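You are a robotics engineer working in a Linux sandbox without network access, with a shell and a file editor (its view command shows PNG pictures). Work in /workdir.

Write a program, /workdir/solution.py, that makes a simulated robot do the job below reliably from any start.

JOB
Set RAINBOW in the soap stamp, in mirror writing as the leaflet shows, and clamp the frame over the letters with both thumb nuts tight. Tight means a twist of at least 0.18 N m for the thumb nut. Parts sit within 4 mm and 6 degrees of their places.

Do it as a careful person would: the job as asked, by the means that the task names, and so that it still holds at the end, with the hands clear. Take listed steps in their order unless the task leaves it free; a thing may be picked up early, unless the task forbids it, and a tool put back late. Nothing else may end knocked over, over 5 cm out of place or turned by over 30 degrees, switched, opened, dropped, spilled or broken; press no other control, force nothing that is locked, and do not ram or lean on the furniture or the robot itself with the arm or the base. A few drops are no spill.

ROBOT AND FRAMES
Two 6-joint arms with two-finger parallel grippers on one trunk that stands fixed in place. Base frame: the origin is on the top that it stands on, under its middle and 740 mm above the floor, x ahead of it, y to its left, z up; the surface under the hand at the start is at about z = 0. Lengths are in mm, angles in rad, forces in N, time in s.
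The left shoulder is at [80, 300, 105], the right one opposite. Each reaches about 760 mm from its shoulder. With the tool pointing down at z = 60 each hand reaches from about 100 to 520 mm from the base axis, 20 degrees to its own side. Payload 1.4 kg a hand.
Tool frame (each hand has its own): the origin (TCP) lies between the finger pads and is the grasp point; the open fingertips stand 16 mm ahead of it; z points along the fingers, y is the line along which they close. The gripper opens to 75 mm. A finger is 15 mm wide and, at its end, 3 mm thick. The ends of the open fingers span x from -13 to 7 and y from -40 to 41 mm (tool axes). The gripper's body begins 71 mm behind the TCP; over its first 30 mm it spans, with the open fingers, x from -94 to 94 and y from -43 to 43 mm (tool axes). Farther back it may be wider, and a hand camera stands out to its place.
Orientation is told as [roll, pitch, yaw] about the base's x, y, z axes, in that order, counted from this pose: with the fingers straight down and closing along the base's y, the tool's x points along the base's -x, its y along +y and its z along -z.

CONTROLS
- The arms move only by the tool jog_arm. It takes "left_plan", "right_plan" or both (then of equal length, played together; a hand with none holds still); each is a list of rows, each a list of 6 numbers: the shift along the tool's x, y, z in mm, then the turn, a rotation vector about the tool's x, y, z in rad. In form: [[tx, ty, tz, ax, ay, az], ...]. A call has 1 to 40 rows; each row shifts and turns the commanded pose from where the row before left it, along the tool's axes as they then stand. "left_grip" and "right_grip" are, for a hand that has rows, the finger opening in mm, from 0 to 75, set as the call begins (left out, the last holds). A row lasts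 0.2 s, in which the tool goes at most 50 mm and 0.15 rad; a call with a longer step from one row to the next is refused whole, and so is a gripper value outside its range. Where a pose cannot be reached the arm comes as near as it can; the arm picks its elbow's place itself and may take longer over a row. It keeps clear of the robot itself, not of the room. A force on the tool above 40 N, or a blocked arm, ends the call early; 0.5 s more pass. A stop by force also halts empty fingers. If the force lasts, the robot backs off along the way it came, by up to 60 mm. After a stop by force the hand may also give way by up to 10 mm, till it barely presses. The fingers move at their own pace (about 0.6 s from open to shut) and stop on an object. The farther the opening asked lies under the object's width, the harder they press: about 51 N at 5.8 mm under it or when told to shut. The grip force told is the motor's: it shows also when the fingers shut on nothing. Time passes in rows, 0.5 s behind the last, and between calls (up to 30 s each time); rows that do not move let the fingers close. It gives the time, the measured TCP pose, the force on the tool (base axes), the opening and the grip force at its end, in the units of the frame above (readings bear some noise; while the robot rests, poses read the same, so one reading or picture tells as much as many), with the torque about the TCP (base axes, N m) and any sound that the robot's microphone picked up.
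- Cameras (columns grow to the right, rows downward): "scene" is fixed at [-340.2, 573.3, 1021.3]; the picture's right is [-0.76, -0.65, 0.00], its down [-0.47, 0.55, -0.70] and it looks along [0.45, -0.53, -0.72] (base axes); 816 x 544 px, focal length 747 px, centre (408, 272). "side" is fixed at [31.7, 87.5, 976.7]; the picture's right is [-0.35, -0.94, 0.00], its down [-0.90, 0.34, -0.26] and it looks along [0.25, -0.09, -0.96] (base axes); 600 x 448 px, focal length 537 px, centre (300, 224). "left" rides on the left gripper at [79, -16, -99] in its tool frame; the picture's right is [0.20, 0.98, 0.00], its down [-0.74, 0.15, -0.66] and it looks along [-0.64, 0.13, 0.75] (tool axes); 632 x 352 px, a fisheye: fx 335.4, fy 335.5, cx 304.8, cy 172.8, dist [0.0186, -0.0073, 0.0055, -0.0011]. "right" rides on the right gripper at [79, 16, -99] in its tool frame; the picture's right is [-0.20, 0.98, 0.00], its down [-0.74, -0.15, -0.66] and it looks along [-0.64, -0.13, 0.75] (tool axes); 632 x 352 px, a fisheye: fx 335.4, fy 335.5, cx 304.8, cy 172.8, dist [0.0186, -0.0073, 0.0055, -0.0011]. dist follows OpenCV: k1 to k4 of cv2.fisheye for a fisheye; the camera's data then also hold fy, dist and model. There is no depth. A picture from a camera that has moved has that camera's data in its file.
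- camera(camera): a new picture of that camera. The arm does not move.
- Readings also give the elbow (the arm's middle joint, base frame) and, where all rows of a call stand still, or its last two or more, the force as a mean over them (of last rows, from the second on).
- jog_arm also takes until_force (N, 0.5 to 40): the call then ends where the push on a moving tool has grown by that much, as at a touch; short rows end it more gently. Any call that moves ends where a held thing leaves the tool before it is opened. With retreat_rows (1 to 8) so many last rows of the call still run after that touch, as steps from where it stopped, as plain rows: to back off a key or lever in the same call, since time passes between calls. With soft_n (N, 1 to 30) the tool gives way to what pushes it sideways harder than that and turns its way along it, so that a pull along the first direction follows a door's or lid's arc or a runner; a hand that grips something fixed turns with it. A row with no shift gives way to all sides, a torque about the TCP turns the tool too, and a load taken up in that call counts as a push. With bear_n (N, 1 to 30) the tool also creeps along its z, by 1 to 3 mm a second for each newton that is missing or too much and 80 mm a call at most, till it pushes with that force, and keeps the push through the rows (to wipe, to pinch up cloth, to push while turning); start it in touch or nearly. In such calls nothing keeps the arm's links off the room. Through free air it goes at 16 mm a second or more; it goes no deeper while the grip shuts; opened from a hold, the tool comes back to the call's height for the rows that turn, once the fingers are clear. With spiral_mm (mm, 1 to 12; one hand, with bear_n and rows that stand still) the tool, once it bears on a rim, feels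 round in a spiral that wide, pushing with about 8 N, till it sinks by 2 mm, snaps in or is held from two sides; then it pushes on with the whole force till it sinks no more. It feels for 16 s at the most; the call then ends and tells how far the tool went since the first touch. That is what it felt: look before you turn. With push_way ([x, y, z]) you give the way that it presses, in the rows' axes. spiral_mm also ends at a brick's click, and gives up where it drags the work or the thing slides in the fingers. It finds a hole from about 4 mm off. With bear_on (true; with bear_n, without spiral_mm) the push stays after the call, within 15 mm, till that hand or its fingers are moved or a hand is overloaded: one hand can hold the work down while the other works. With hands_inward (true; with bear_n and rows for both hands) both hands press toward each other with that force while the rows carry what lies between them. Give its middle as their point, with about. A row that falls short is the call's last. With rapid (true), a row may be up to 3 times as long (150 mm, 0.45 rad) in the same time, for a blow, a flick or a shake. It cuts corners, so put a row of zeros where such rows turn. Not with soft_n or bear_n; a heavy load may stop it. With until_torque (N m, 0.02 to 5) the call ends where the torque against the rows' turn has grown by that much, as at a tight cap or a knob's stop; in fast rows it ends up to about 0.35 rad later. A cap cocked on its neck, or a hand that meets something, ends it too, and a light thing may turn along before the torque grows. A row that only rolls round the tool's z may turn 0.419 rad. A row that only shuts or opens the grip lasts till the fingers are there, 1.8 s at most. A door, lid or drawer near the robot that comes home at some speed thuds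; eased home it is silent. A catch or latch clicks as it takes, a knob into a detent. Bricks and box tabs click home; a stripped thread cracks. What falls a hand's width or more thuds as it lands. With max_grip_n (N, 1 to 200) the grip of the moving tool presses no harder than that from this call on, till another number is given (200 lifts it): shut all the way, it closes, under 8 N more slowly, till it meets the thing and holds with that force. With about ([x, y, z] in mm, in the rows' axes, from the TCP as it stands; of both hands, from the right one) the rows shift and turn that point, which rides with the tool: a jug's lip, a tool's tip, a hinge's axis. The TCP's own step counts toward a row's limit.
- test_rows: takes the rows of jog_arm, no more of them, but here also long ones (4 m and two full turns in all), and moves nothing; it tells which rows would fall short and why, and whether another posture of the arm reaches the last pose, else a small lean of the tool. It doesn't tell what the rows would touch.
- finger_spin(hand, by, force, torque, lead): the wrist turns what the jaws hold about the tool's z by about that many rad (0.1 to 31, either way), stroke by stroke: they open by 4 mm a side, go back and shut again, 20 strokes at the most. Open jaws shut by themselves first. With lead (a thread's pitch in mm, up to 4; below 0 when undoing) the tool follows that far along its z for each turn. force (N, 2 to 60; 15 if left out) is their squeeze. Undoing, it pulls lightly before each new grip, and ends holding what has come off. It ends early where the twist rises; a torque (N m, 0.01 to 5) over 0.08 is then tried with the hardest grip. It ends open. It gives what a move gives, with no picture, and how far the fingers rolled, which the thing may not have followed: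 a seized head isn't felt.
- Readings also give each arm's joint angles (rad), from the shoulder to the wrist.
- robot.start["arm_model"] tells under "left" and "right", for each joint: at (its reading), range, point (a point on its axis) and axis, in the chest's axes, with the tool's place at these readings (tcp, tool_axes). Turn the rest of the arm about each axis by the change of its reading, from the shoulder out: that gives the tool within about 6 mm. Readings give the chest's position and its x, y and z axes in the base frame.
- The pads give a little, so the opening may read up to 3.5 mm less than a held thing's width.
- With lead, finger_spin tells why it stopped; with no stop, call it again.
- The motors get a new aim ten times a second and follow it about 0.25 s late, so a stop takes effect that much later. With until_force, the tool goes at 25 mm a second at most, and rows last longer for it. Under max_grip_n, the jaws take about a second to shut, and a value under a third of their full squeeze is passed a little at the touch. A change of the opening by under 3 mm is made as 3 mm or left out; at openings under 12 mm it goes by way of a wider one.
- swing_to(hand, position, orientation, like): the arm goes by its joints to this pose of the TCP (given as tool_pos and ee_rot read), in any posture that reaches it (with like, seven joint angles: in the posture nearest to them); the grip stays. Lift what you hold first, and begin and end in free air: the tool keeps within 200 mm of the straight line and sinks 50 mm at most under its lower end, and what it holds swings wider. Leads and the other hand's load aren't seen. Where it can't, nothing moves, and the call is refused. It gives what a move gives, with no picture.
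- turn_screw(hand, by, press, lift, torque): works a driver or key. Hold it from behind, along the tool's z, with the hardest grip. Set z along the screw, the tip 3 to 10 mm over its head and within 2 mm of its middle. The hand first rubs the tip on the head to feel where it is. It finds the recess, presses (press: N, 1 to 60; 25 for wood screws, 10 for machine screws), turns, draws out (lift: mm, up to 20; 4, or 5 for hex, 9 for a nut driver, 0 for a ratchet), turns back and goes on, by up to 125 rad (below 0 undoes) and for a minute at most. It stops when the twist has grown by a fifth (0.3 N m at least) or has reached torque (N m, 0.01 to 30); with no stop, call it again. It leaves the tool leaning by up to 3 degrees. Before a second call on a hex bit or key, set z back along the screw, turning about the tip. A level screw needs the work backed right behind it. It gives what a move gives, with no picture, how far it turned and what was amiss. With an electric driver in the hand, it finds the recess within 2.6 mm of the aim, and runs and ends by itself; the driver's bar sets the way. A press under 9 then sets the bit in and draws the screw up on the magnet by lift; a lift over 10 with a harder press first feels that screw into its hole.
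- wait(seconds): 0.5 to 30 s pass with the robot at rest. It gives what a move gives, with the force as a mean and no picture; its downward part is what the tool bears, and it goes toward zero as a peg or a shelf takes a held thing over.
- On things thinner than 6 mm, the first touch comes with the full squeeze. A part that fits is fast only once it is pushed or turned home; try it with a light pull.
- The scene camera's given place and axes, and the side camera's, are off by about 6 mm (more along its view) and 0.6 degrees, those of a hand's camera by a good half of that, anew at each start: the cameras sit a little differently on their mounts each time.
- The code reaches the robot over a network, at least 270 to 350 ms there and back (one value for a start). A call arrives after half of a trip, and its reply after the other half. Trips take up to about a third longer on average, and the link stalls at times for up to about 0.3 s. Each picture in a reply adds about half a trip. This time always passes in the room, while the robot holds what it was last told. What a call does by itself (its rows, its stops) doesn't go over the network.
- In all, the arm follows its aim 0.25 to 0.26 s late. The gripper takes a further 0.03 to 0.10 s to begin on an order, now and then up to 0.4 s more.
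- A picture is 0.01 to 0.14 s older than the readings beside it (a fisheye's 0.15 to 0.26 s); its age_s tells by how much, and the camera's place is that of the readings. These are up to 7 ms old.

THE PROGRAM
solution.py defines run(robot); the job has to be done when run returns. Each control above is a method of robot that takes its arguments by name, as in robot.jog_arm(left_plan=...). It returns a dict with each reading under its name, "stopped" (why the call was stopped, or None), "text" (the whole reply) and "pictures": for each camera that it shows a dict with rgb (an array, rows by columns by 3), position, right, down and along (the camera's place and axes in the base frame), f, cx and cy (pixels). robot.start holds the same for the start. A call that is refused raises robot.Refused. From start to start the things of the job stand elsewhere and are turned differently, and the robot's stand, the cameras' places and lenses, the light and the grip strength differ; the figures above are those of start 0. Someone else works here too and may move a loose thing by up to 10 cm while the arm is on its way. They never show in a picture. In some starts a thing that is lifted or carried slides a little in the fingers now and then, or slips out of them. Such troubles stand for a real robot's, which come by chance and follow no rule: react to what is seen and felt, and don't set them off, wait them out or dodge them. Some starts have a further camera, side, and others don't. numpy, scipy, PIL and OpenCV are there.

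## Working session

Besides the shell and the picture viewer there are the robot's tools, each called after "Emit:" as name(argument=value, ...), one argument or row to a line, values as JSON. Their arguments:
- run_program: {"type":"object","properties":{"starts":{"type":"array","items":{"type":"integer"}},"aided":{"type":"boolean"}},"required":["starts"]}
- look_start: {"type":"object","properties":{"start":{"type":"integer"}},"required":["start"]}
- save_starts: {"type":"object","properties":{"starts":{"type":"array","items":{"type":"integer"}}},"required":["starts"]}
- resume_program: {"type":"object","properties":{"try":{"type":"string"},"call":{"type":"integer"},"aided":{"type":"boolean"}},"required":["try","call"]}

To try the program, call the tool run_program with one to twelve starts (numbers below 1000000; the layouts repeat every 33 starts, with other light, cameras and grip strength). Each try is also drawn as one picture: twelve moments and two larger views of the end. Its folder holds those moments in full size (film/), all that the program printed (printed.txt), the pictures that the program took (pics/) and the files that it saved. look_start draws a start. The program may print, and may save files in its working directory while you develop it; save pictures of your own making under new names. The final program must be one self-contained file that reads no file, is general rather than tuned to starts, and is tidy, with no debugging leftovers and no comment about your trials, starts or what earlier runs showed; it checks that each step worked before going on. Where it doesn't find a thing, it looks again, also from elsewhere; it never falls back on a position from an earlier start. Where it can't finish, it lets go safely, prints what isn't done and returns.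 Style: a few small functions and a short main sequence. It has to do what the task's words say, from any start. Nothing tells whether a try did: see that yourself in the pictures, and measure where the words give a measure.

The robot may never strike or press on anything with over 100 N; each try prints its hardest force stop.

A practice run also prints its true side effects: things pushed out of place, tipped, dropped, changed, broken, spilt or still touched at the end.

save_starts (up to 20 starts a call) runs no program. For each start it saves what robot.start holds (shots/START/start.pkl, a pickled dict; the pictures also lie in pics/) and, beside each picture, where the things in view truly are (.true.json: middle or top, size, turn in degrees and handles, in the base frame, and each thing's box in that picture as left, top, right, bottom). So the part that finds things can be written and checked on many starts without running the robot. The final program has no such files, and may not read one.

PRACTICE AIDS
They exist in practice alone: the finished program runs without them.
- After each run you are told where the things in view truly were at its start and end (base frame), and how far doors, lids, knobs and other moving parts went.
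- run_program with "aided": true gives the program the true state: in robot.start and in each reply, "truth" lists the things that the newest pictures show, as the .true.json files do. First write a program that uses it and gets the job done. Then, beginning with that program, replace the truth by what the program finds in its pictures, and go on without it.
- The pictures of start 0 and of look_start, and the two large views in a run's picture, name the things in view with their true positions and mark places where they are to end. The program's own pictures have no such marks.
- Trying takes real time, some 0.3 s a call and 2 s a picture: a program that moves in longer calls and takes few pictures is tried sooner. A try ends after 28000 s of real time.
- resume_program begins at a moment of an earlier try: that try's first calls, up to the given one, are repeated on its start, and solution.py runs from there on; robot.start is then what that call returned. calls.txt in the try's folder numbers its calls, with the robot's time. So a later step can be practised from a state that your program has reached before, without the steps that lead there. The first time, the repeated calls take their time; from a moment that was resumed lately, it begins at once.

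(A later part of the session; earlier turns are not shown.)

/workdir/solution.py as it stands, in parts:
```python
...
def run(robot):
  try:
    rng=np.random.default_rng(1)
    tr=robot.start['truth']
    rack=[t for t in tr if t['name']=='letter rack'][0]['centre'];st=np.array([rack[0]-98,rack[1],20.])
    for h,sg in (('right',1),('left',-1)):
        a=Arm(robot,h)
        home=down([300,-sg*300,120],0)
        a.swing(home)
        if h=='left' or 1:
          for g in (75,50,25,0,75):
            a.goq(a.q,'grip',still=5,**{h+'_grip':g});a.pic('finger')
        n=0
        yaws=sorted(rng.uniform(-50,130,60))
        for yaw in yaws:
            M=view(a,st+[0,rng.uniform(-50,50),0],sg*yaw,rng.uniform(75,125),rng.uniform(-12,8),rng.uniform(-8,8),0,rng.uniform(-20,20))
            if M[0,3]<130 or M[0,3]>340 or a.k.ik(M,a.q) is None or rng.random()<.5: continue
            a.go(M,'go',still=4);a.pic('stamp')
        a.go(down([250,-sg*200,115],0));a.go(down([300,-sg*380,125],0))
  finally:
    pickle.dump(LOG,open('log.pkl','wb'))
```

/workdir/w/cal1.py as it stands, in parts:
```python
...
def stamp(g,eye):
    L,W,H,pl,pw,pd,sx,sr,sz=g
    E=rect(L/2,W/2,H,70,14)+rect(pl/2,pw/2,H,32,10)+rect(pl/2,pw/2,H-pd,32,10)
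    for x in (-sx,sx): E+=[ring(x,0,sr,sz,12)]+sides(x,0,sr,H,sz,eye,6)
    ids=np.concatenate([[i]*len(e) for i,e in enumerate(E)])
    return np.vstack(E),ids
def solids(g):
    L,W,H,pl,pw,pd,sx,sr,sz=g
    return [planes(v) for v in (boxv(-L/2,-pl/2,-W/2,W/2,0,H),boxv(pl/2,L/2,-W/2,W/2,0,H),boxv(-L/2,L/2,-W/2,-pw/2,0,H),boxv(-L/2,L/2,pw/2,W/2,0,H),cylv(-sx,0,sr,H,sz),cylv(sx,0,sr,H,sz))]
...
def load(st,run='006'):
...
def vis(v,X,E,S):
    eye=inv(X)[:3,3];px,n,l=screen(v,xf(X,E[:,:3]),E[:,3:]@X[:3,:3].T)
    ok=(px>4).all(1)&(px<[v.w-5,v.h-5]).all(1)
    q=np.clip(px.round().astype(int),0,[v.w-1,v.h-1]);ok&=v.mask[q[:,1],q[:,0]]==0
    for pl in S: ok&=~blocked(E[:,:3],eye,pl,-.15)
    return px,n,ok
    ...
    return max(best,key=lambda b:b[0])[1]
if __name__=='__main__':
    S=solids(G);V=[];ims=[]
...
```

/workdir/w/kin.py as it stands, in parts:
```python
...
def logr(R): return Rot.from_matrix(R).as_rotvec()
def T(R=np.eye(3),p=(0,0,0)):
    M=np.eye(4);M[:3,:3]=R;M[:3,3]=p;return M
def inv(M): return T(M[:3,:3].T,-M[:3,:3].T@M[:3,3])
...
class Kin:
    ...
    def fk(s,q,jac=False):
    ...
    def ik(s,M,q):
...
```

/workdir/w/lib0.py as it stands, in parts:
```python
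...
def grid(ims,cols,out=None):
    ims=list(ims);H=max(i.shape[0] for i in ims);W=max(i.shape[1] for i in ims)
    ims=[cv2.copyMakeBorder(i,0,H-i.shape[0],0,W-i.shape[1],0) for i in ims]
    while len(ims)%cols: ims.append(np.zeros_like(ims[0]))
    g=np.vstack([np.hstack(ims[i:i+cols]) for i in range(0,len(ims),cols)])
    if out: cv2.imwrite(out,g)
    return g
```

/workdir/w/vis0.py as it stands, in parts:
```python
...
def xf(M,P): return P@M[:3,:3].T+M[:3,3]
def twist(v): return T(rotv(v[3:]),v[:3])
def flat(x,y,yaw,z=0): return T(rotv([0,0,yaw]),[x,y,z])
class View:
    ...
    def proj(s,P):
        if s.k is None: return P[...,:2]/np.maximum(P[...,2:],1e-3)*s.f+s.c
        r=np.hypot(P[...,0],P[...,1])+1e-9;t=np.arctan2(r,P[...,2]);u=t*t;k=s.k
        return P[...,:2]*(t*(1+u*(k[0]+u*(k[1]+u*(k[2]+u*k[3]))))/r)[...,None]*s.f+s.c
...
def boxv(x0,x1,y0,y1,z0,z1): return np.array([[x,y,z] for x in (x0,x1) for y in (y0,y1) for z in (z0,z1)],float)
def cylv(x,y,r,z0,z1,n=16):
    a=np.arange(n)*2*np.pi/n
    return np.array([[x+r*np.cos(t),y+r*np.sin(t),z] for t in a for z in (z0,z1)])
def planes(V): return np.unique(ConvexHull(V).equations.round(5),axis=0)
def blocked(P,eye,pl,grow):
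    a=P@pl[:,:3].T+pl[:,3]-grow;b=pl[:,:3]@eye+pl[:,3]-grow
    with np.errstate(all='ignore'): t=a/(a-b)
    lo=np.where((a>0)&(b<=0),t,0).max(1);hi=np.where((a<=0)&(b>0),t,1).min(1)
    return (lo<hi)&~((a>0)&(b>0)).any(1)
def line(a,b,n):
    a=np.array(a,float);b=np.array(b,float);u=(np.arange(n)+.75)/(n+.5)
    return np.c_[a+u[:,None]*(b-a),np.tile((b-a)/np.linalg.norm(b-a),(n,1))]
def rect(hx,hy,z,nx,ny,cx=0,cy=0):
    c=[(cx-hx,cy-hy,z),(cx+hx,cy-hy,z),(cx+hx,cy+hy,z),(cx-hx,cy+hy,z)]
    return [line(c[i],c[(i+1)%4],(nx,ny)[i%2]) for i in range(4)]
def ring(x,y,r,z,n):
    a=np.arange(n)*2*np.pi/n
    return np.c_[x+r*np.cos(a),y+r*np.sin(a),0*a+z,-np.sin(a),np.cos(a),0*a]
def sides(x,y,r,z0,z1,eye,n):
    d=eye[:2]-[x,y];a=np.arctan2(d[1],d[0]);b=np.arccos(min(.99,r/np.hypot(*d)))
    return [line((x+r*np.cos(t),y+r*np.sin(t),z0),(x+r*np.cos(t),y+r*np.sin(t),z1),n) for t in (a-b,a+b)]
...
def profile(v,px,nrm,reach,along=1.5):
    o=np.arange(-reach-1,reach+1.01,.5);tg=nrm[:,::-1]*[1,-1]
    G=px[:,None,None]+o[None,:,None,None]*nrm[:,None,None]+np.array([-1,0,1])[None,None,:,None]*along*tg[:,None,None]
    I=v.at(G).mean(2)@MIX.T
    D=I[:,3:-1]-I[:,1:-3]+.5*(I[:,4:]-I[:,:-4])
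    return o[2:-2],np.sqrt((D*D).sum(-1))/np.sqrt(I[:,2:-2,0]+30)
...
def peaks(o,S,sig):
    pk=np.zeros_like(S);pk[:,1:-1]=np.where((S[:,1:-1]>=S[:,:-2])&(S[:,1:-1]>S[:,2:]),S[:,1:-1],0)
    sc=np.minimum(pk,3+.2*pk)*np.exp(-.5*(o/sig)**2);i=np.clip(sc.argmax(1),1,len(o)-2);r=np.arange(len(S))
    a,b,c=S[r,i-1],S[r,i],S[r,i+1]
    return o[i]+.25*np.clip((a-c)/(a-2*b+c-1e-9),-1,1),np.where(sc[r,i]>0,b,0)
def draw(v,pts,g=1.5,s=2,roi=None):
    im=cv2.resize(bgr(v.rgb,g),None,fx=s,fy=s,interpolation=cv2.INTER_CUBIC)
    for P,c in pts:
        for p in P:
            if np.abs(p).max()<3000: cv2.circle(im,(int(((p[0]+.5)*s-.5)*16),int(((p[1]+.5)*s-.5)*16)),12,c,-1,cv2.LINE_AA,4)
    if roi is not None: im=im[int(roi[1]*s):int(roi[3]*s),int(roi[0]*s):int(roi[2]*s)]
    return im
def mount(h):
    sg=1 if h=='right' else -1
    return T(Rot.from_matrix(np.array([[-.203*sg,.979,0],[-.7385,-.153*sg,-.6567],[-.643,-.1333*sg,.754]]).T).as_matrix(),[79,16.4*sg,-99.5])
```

View /workdir/w/a.png

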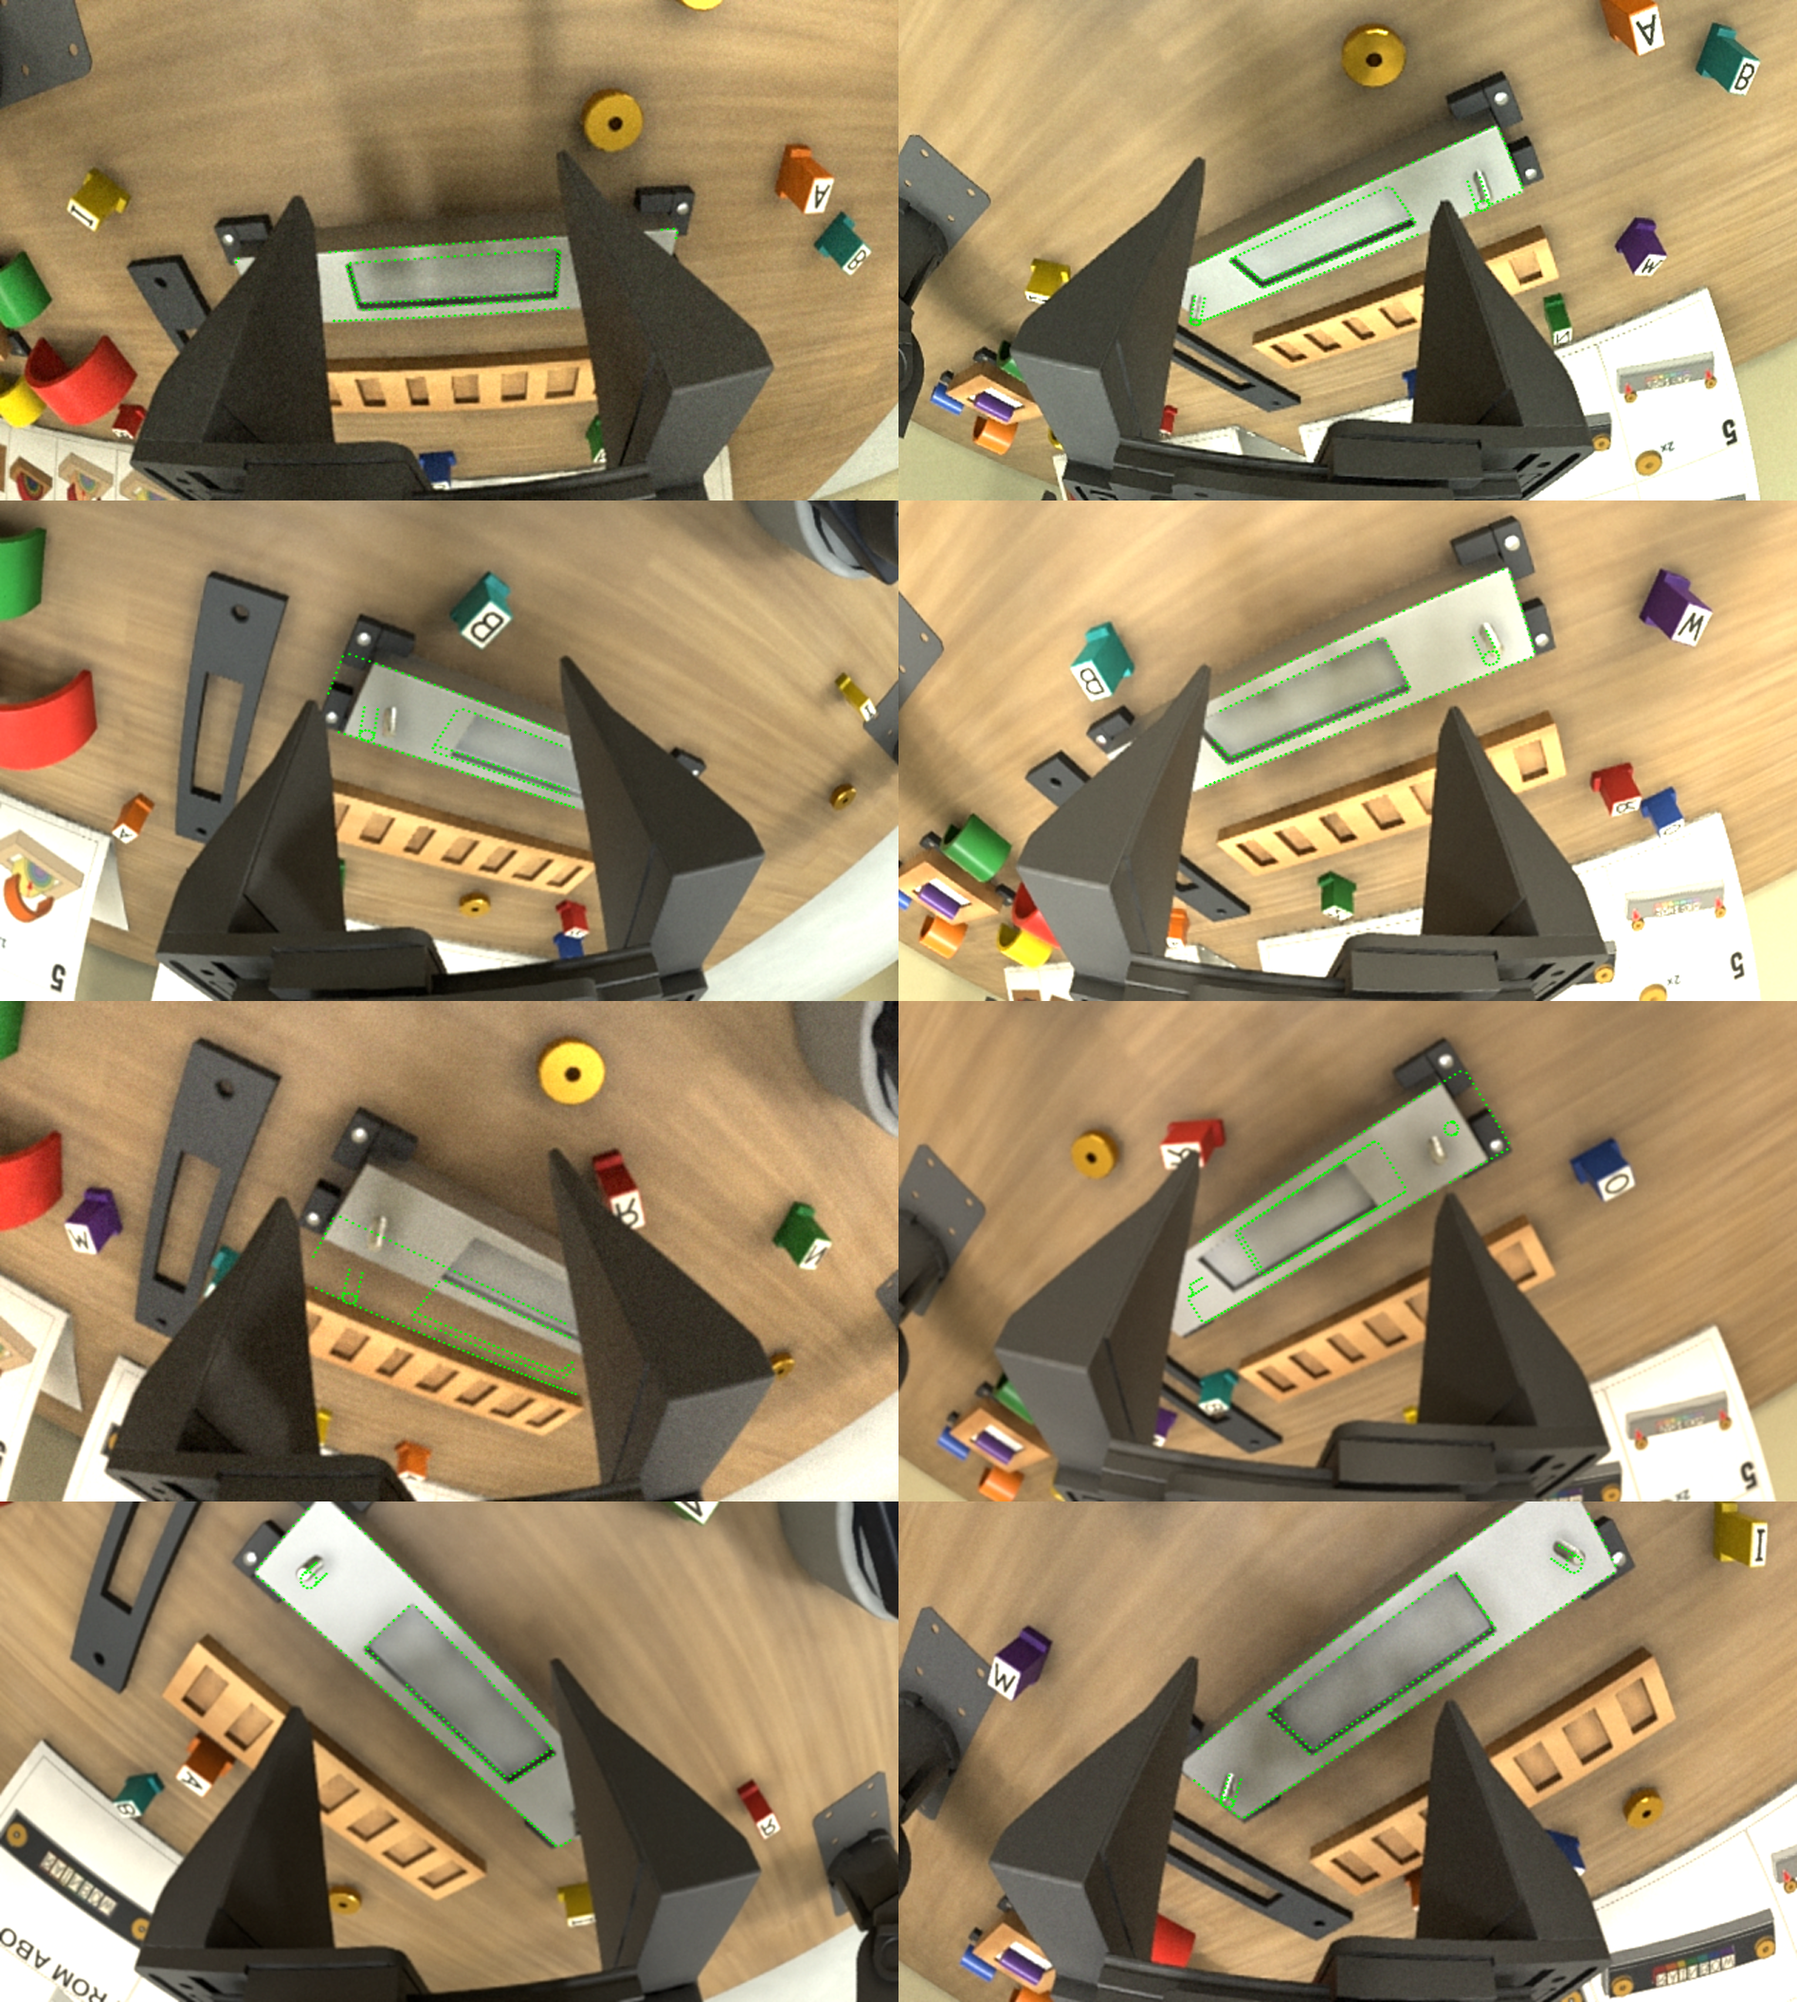

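```bash
cd /workdir/w; cat > cal2.py <<'E'
from cal1 import *
from scipy.optimize import least_squares
import json,glob
V=pickle.load(open('V.pkl','rb'))
KS={h:Kin(pickle.load(open('/workdir/shots/0/start.pkl','rb')),h) for h in ('left','right')}
for v in V:
    k=KS[v.hand];v.q=k.ik(v.pose@inv(mount(v.hand)),v.r['qc'])
    v.C=flat(217,-40,-np.pi/2)@inv(v.X)
for st in (3,10,14,18):
  for h in ('right','left'):
    W=[v for v in V if v.st==st and v.hand==h];k=KS[h]
    def pred(x,v): return k.fk(v.q+x[:6])@mount(h)@twist(x[6:])
    def res(x):
        o=[]
        for v in W:
            D=inv(v.C)@pred(x,v);o.append(np.r_[D[:3,3]/2,logr(D[:3,:3])/.01])
        return np.r_[np.ravel(o),x[:6]/.05,x[6:9]/3,x[9:]/.005]
    r=least_squares(res,np.zeros(12),loss='soft_l1');r=least_squares(res,r.x,loss='cauchy')
    print(st,h,np.degrees(r.x[:6]).round(1),r.x[6:9].round(1),np.degrees(r.x[9:]).round(2),np.median(np.abs(r.fun[:-12].reshape(-1,6)),0).round(2))
    for v in W: v.C=pred(r.x,v)
pickle.dump(V,open('V2.pkl','wb'))
E
python3 cal2.py
cat > cal3.py <<'E'
from cal1 import *
import json,glob
V=pickle.load(open('V2.pkl','rb'))
COL=['red','orange','yellow','green','teal','blue','purple']
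g0=dict(L=210,W=44,H=20,pl=98,pw=30,pd=5,sx=85,sr=3,sz=40,bl=19.5,fl=28,fh=5,bh=29,w0=13,w1=14,w2=10,w3=14,w4=13,w5=14,w6=17,nr=12.7,nh=12,nhole=3,FL=204,FW=40,FH=8,wl=98,ww=21,hx=85,hr=3.5,RL=216,RW=44,RH=12)
def boxedges(hx,hy,z0,z1,nx,ny,nz): return rect(hx,hy,z0,nx,ny)+rect(hx,hy,z1,nx,ny)+[line((x,y,z0),(x,y,z1),nz) for x in (-hx,hx) for y in (-hy,hy)]
def shape(name,g,eye,sol=False):
    if name=='stamp':
        G=[g[k] for k in 'L W H pl pw pd sx sr sz'.split()]
        return solids(G) if sol else stamp(G,eye)[0]
    if name in COL:
        w=g['w%d'%COL.index(name)]/2;b=g['bl']/2;f=g['fl']/2;fh=g['fh'];H=g['bh']
        if sol: return [planes(boxv(-w,w,-b,b,0,H)),planes(boxv(-w,w,-f,f,0,fh))]
        E=rect(w,b,H,5,7)+rect(w,f,0,5,9)+[line((x,y,fh),(x,y,H),8) for x in (-w,w) for y in (-b,b)]
        for s in (-1,1):
            E+=[line((-w,s*f,fh),(w,s*f,fh),5)]
            for x in (-w,w): E+=[line((x,s*b,fh),(x,s*f,fh),1),line((x,s*f,0),(x,s*f,fh),1)]
        return np.vstack(E)
    if name[:3]=='nut':
        if sol: return [planes(cylv(0,0,g['nr'],0,g['nh'],32))]
        return np.vstack([ring(0,0,g['nr'],g['nh'],28),ring(0,0,g['nr'],0,28),ring(0,0,g['nhole'],g['nh'],10)]+sides(0,0,g['nr'],0,g['nh'],eye,3))
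    if name=='frame':
        L,W,H,l,w=g['FL']/2,g['FW']/2,g['FH'],g['wl']/2,g['ww']/2
        if sol: return [planes(v) for v in (boxv(-L,-l,-W,W,0,H),boxv(l,L,-W,W,0,H),boxv(-L,L,-W,-w,0,H),boxv(-L,L,w,W,0,H))]
        return np.vstack(boxedges(L,W,0,H,40,10,2)+rect(l,w,H,24,6)+rect(l,w,0,24,6)+[ring(s*g['hx'],0,g['hr'],H,10) for s in (-1,1)])
    if name=='rack':
        L,W,H=g['RL']/2,g['RW']/2,g['RH']
        if sol: return [planes(boxv(-L,L,-W,W,0,H))]
        return np.vstack(boxedges(L,W,0,H,40,10,2))
def truth(st):
    O={};seen=set()
    for f in glob.glob(f'/workdir/shots/{st}/pics/*.true.json'):
        for t in json.load(open(f))['things']:
            n=t['name'];key=(n,tuple(t['centre']))
            if key in seen: continue
            seen.add(key)
            n={'letter rack':'rack','clamp frame':'frame','thumb nut':'nut1' if 'nut0' in O else 'nut0'}.get(n,n.replace(' letter block',''))
            if n in COL+['rack','frame','nut0','nut1']: O[n]=flat(t['centre'][0],t['centre'][1],np.radians(t['yaw']))
    O['stamp']=flat(217,-40,-np.pi/2);return O
if __name__=='__main__':
  OB={st:truth(st) for st in (3,10,14,18)};OB0={st:dict(o) for st,o in OB.items()}
  g=dict(g0);gk=list(g0);idx={};n=len(gk)
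  for st in OB:
    for name in OB[st]: idx[st,name]=n;n+=3
  prior={k:3. for k in gk};prior.update(L=.02,W=.3,H=3,FL=.3,FW=.3,RL=.3,RW=.3,fl=.3)
  for it,sig in enumerate([6,4,3,2.5,2,1.5,1.2,1.2]):
    Hh=np.zeros((n,n));b=np.zeros(n);keep=[]
    SOL={name:shape(name,g,None,True) for name in OB[3]}
    for v in V:
      O=OB[v.st];Ci=inv(v.C);rows=[];v.pts=[]
      for name,M in O.items():
        X=Ci@M;eye=inv(X)[:3,3]
        if X[2,3]<20 or np.linalg.norm(X[:3,3])>330: continue
        E=shape(name,g,eye);px,nr,ok=vis(v,X,E,SOL[name])
        if ok.sum()<8: continue
        for n2,M2 in O.items():
            if n2!=name and np.linalg.norm(M2[:3,3]-M[:3,3])<170:
                Y=inv(M2)@M
                for pl in SOL[n2]: ok&=~blocked(xf(Y,E[:,:3]),xf(Y,eye),pl,1)
        if ok.sum()<8: continue
        P=E[ok,:3];px=px[ok];nr=nr[ok];v.pts.append(px)
        d,w=peaks(*profile(v,px,nr,int(2*sig+1)),sig);w=np.clip((w-1)/3,0,1)
        Pc=xf(X,P);Gd=np.array([((v.proj(Pc+e*1e-2)-px)*nr).sum(1)*1e2 for e in np.eye(3)]).T
        Jc=-np.c_[Gd,np.cross(Pc,Gd)];Go=Gd@X[:3,:3]
        J=np.zeros((len(P),n));J[:,idx[v.st,name]:idx[v.st,name]+3]=np.c_[Go[:,:2],np.cross(P,Go)[:,2]]
        if it>=2:
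          for i,k in enumerate(gk):
            rel=(i<9) if name=='stamp' else (9<=i<13 or k=='w%d'%COL.index(name)) if name in COL else (20<=i<23) if name[:3]=='nut' else (23<=i<30) if name=='frame' else i>=30
            if rel: J[:,i]=((shape(name,{**g,k:g[k]+.01},eye)[ok,:3]-P)*Go).sum(1)*100
        rows.append((Jc,J,d,w))
      Jc,J,d,w=[np.concatenate(a) for a in zip(*rows)]
      x=np.zeros(6)
      for _ in range(6):
          ww=w/(1+((d-Jc@x)/(.3*sig+.2))**2);A=Jc.T@(Jc*ww[:,None])+np.diag([.05]*3+[500]*3);x=np.linalg.solve(A,Jc.T@(ww*d))
      B=Jc.T@(J*ww[:,None]);Ai=np.linalg.inv(A);bc=Jc.T@(ww*d)
      Hh+=J.T@(J*ww[:,None])-B.T@Ai@B;b+=J.T@(ww*d)-B.T@Ai@bc;keep.append((Ai,B,bc));v.q_=ww.sum()/w.sum();v.cov=Ai
    for i,k in enumerate(gk): Hh[i,i]+=10/prior[k]**2;b[i]+=10*(g0[k]-g[k])/prior[k]**2
    for (st,name),i in idx.items():
        D=inv(OB[st][name])@OB0[st][name];e=np.r_[D[:2,3],logr(D[:3,:3])[2]];W=10/np.array([.4,.4,.008])**2
        Hh[i:i+3,i:i+3]+=np.diag(W);b[i:i+3]+=W*e
    x=np.linalg.solve(Hh,b)
    for i,k in enumerate(gk): g[k]+=x[i]
    for (st,name),i in idx.items(): OB[st][name]=OB[st][name]@flat(*x[i:i+3])
    for v,(Ai,B,bc) in zip(V,keep): v.C=v.C@twist(Ai@(bc-B@x))
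    print(it,np.percentile([v.q_ for v in V],[5,25,50]).round(2),{k:round(float(a),2) for k,a in g.items()},flush=True)
  pickle.dump((V,OB,g),open('V3.pkl','wb'))
  grid([draw(v,[(np.vstack(v.pts),(0,255,0))],s=1.5) for v in V[5::33]],2,'/workdir/w/a.png')
E
export OMP_NUM_THREADS=1; time python3 cal3.py
```

```text
3 right [ 2.4 -1.7  2.8 -4.   0.1  6.5] [1.  0.9 0.4] [-1.22  1.16  0.05] [2.62 1.45 1.89 1.76 1.02 1.17]
3 left [-0.4  1.6 -1.   1.7  1.2 -2.4] [ 3.8  1.3 -7. ] [-0.2  -0.08 -0.09] [1.26 1.97 0.55 1.64 1.01 0.68]
10 right [-0.8  1.8 -1.3  2.9  2.7 -2.3] [-0.3  1.7 -0.3] [0.18 0.01 0.  ] [1.67 1.39 0.92 0.85 1.16 1.28]
10 left [0.1 0.3 0.8 0.1 1.3 5.7] [ 1.9 -1.3 -5. ] [-0.22 -0.11 -0.18] [0.72 1.   0.61 0.87 0.58 0.58]
14 right [-1.7  2.1 -0.7  2.4  0.2 -3. ] [0.8 0.5 8.5] [-0.08  0.19  0.09] [1.8  2.26 0.75 1.59 1.48 0.7 ]
14 left [ 1.2 -0.4  0.9 -1.7  1.5  2.8] [ 2.3  4.5 -0.8] [ 0.08  0.03 -0.03] [1.05 0.91 0.7  0.81 0.95 0.61]
18 right [ 0.1  1.1 -0.4  0.1  1.3 -2.8] [1.6 1.1 1.7] [ 0.09  0.04 -0.01] [1.36 0.9  0.63 0.69 0.97 0.8 ]
18 left [ 1.5 -0.4  1.5 -2.7  0.1  0.2] [ 2.1  2.5 -0.8] [0.15 0.1  0.03] [1.05 0.46 0.71 0.69 0.62 0.52]
0 [0.52 0.73 0.79] {'L': 210.0, 'W': 44.0, 'H': 20.0, 'pl': 98.0, 'pw': 30.0, 'pd': 5.0, 'sx': 85.0, 'sr': 3.0, 'sz': 40.0, 'bl': 19.5, 'fl': 28.0, 'fh': 5.0, 'bh': 29.0, 'w0': 13.0, 'w1': 14.0, 'w2': 10.0, 'w3': 14.0, 'w4': 13.0, 'w5': 14.0, 'w6': 17.0, 'nr': 12.7, 'nh': 12.0, 'nhole': 3.0, 'FL': 204.0, 'FW': 40.0, 'FH': 8.0, 'wl': 98.0, 'ww': 21.0, 'hx': 85.0, 'hr': 3.5, 'RL': 216.0, 'RW': 44.0, 'RH': 12.0}
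1 [0.58 0.77 0.8 ] {'L': 210.0, 'W': 44.0, 'H': 20.0, 'pl': 98.0, 'pw': 30.0, 'pd': 5.0, 'sx': 85.0, 'sr': 3.0, 'sz': 40.0, 'bl': 19.5, 'fl': 28.0, 'fh': 5.0, 'bh': 29.0, 'w0': 13.0, 'w1': 14.0, 'w2': 10.0, 'w3': 14.0, 'w4': 13.0, 'w5': 14.0, 'w6': 17.0, 'nr': 12.7, 'nh': 12.0, 'nhole': 3.0, 'FL': 204.0, 'FW': 40.0, 'FH': 8.0, 'wl': 98.0, 'ww': 21.0, 'hx': 85.0, 'hr': 3.5, 'RL': 216.0, 'RW': 44.0, 'RH': 12.0}
2 [0.63 0.74 0.77] {'L': 210.0, 'W': 44.33, 'H': 20.47, 'pl': 97.83, 'pw': 29.62, 'pd': 5.04, 'sx': 85.95, 'sr': 2.38, 'sz': 39.79, 'bl': 19.2, 'fl': 27.81, 'fh': 5.12, 'bh': 27.63, 'w0': 12.55, 'w1': 13.6, 'w2': 9.52, 'w3': 13.48, 'w4': 12.57, 'w5': 13.58, 'w6': 16.42, 'nr': 12.43, 'nh': 10.97, 'nhole': 2.57, 'FL': 203.94, 'FW': 39.94, 'FH': 6.59, 'wl': 98.51, 'ww': 21.61, 'hx': 86.59, 'hr': 2.93, 'RL': 215.92, 'RW': 44.2, 'RH': 10.81}
3 [0.76 0.83 0.85] {'L': 210.0, 'W': 44.37, 'H': 20.63, 'pl': 97.79, 'pw': 29.47, 'pd': 5.1, 'sx': 86.49, 'sr': 2.08, 'sz': 39.55, 'bl': 19.15, 'fl': 27.76, 'fh': 5.31, 'bh': 27.31, 'w0': 12.51, 'w1': 13.62, 'w2': 9.65, 'w3': 13.44, 'w4': 12.59, 'w5': 13.61, 'w6': 16.4, 'nr': 12.36, 'nh': 10.74, 'nhole': 2.54, 'FL': 203.89, 'FW': 39.91, 'FH': 6.51, 'wl': 98.72, 'ww': 21.71, 'hx': 87.26, 'hr': 3.03, 'RL': 215.95, 'RW': 44.23, 'RH': 10.73}
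4 [0.78 0.82 0.85] {'L': 210.0, 'W': 44.38, 'H': 20.69, 'pl': 97.77, 'pw': 29.37, 'pd': 5.13, 'sx': 86.78, 'sr': 1.97, 'sz': 39.31, 'bl': 19.15, 'fl': 27.74, 'fh': 5.37, 'bh': 27.25, 'w0': 12.5, 'w1': 13.65, 'w2': 9.72, 'w3': 13.45, 'w4': 12.59, 'w5': 13.63, 'w6': 16.4, 'nr': 12.35, 'nh': 10.7, 'nhole': 2.53, 'FL': 203.87, 'FW': 39.89, 'FH': 6.51, 'wl': 98.78, 'ww': 21.74, 'hx': 87.52, 'hr': 3.11, 'RL': 215.96, 'RW': 44.23, 'RH': 10.72}
5 [0.74 0.78 0.82] {'L': 210.0, 'W': 44.38, 'H': 20.72, 'pl': 97.76, 'pw': 29.31, 'pd': 5.14, 'sx': 86.93, 'sr': 1.95, 'sz': 39.19, 'bl': 19.15, 'fl': 27.73, 'fh': 5.41, 'bh': 27.26, 'w0': 12.5, 'w1': 13.66, 'w2': 9.75, 'w3': 13.45, 'w4': 12.6, 'w5': 13.65, 'w6': 16.41, 'nr': 12.34, 'nh': 10.74, 'nhole': 2.54, 'FL': 203.87, 'FW': 39.87, 'FH': 6.52, 'wl': 98.79, 'ww': 21.75, 'hx': 87.62, 'hr': 3.15, 'RL': 215.97, 'RW': 44.24, 'RH': 10.73}
6 [0.71 0.75 0.79] {'L': 210.0, 'W': 44.38, 'H': 20.75, 'pl': 97.74, 'pw': 29.26, 'pd': 5.13, 'sx': 87.02, 'sr': 1.95, 'sz': 39.12, 'bl': 19.15, 'fl': 27.72, 'fh': 5.43, 'bh': 27.27, 'w0': 12.49, 'w1': 13.67, 'w2': 9.76, 'w3': 13.45, 'w4': 12.61, 'w5': 13.65, 'w6': 16.41, 'nr': 12.34, 'nh': 10.79, 'nhole': 2.54, 'FL': 203.87, 'FW': 39.85, 'FH': 6.53, 'wl': 98.79, 'ww': 21.75, 'hx': 87.65, 'hr': 3.17, 'RL': 215.98, 'RW': 44.24, 'RH': 10.74}
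7 [0.71 0.75 0.79] {'L': 210.0, 'W': 44.38, 'H': 20.76, 'pl': 97.73, 'pw': 29.22, 'pd': 5.13, 'sx': 87.1, 'sr': 1.97, 'sz': 39.06, 'bl': 19.15, 'fl': 27.72, 'fh': 5.43, 'bh': 27.27, 'w0': 12.49, 'w1': 13.67, 'w2': 9.76, 'w3': 13.45, 'w4': 12.61, 'w5': 13.66, 'w6': 16.42, 'nr': 12.34, 'nh': 10.81, 'nhole': 2.54, 'FL': 203.87, 'FW': 39.85, 'FH': 6.53, 'wl': 98.79, 'ww': 21.75, 'hx': 87.67, 'hr': 3.18, 'RL': 215.98, 'RW': 44.24, 'RH': 10.74}
real	0m46.420s
user	0m44.889s
sys	0m1.488s
```

```bash
cd /workdir/w; cat > t.py <<'E'
from cal3 import *
V,OB,g=pickle.load(open('V3.pkl','rb'))
ims=[]
for name in ['red','purple','nut0','frame','stamp']:
    c=[]
    for v in V:
        if v.st not in (10,18): continue
        M=OB[v.st][name];off={'frame':[75,0,4],'stamp':[72,0,22]}.get(name,[0,0,10])
        for s in (1,-1):
          P=xf(inv(v.C)@M,np.array(off)*[s,1,1]);p=v.proj(P)
          if P[2]>0 and 40<p[0]<590 and 40<p[1]<260 and not v.mask[int(p[1])-25:int(p[1])+25,int(p[0])-25:int(p[0])+25].any(): c.append((np.linalg.norm(P),p,v))
    c.sort(key=lambda a:a[0])
    for d,p,v in (c[0],c[3]):
        x,y=p.astype(int);R=36 if name not in ('frame','stamp') else 39
        s=460//(2*R)+1
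        for pts in ([],[(np.vstack(v.pts),(0,255,0))]): ims.append(draw(v,pts,g=1.3,s=s,roi=(x-R,y-R,x+R,y+R))[:460,:460])
grid(ims[:16],4,'a.png');grid(ims[16:],4,'b.png')
E
python3 t.py
```

```text
(no output)
```

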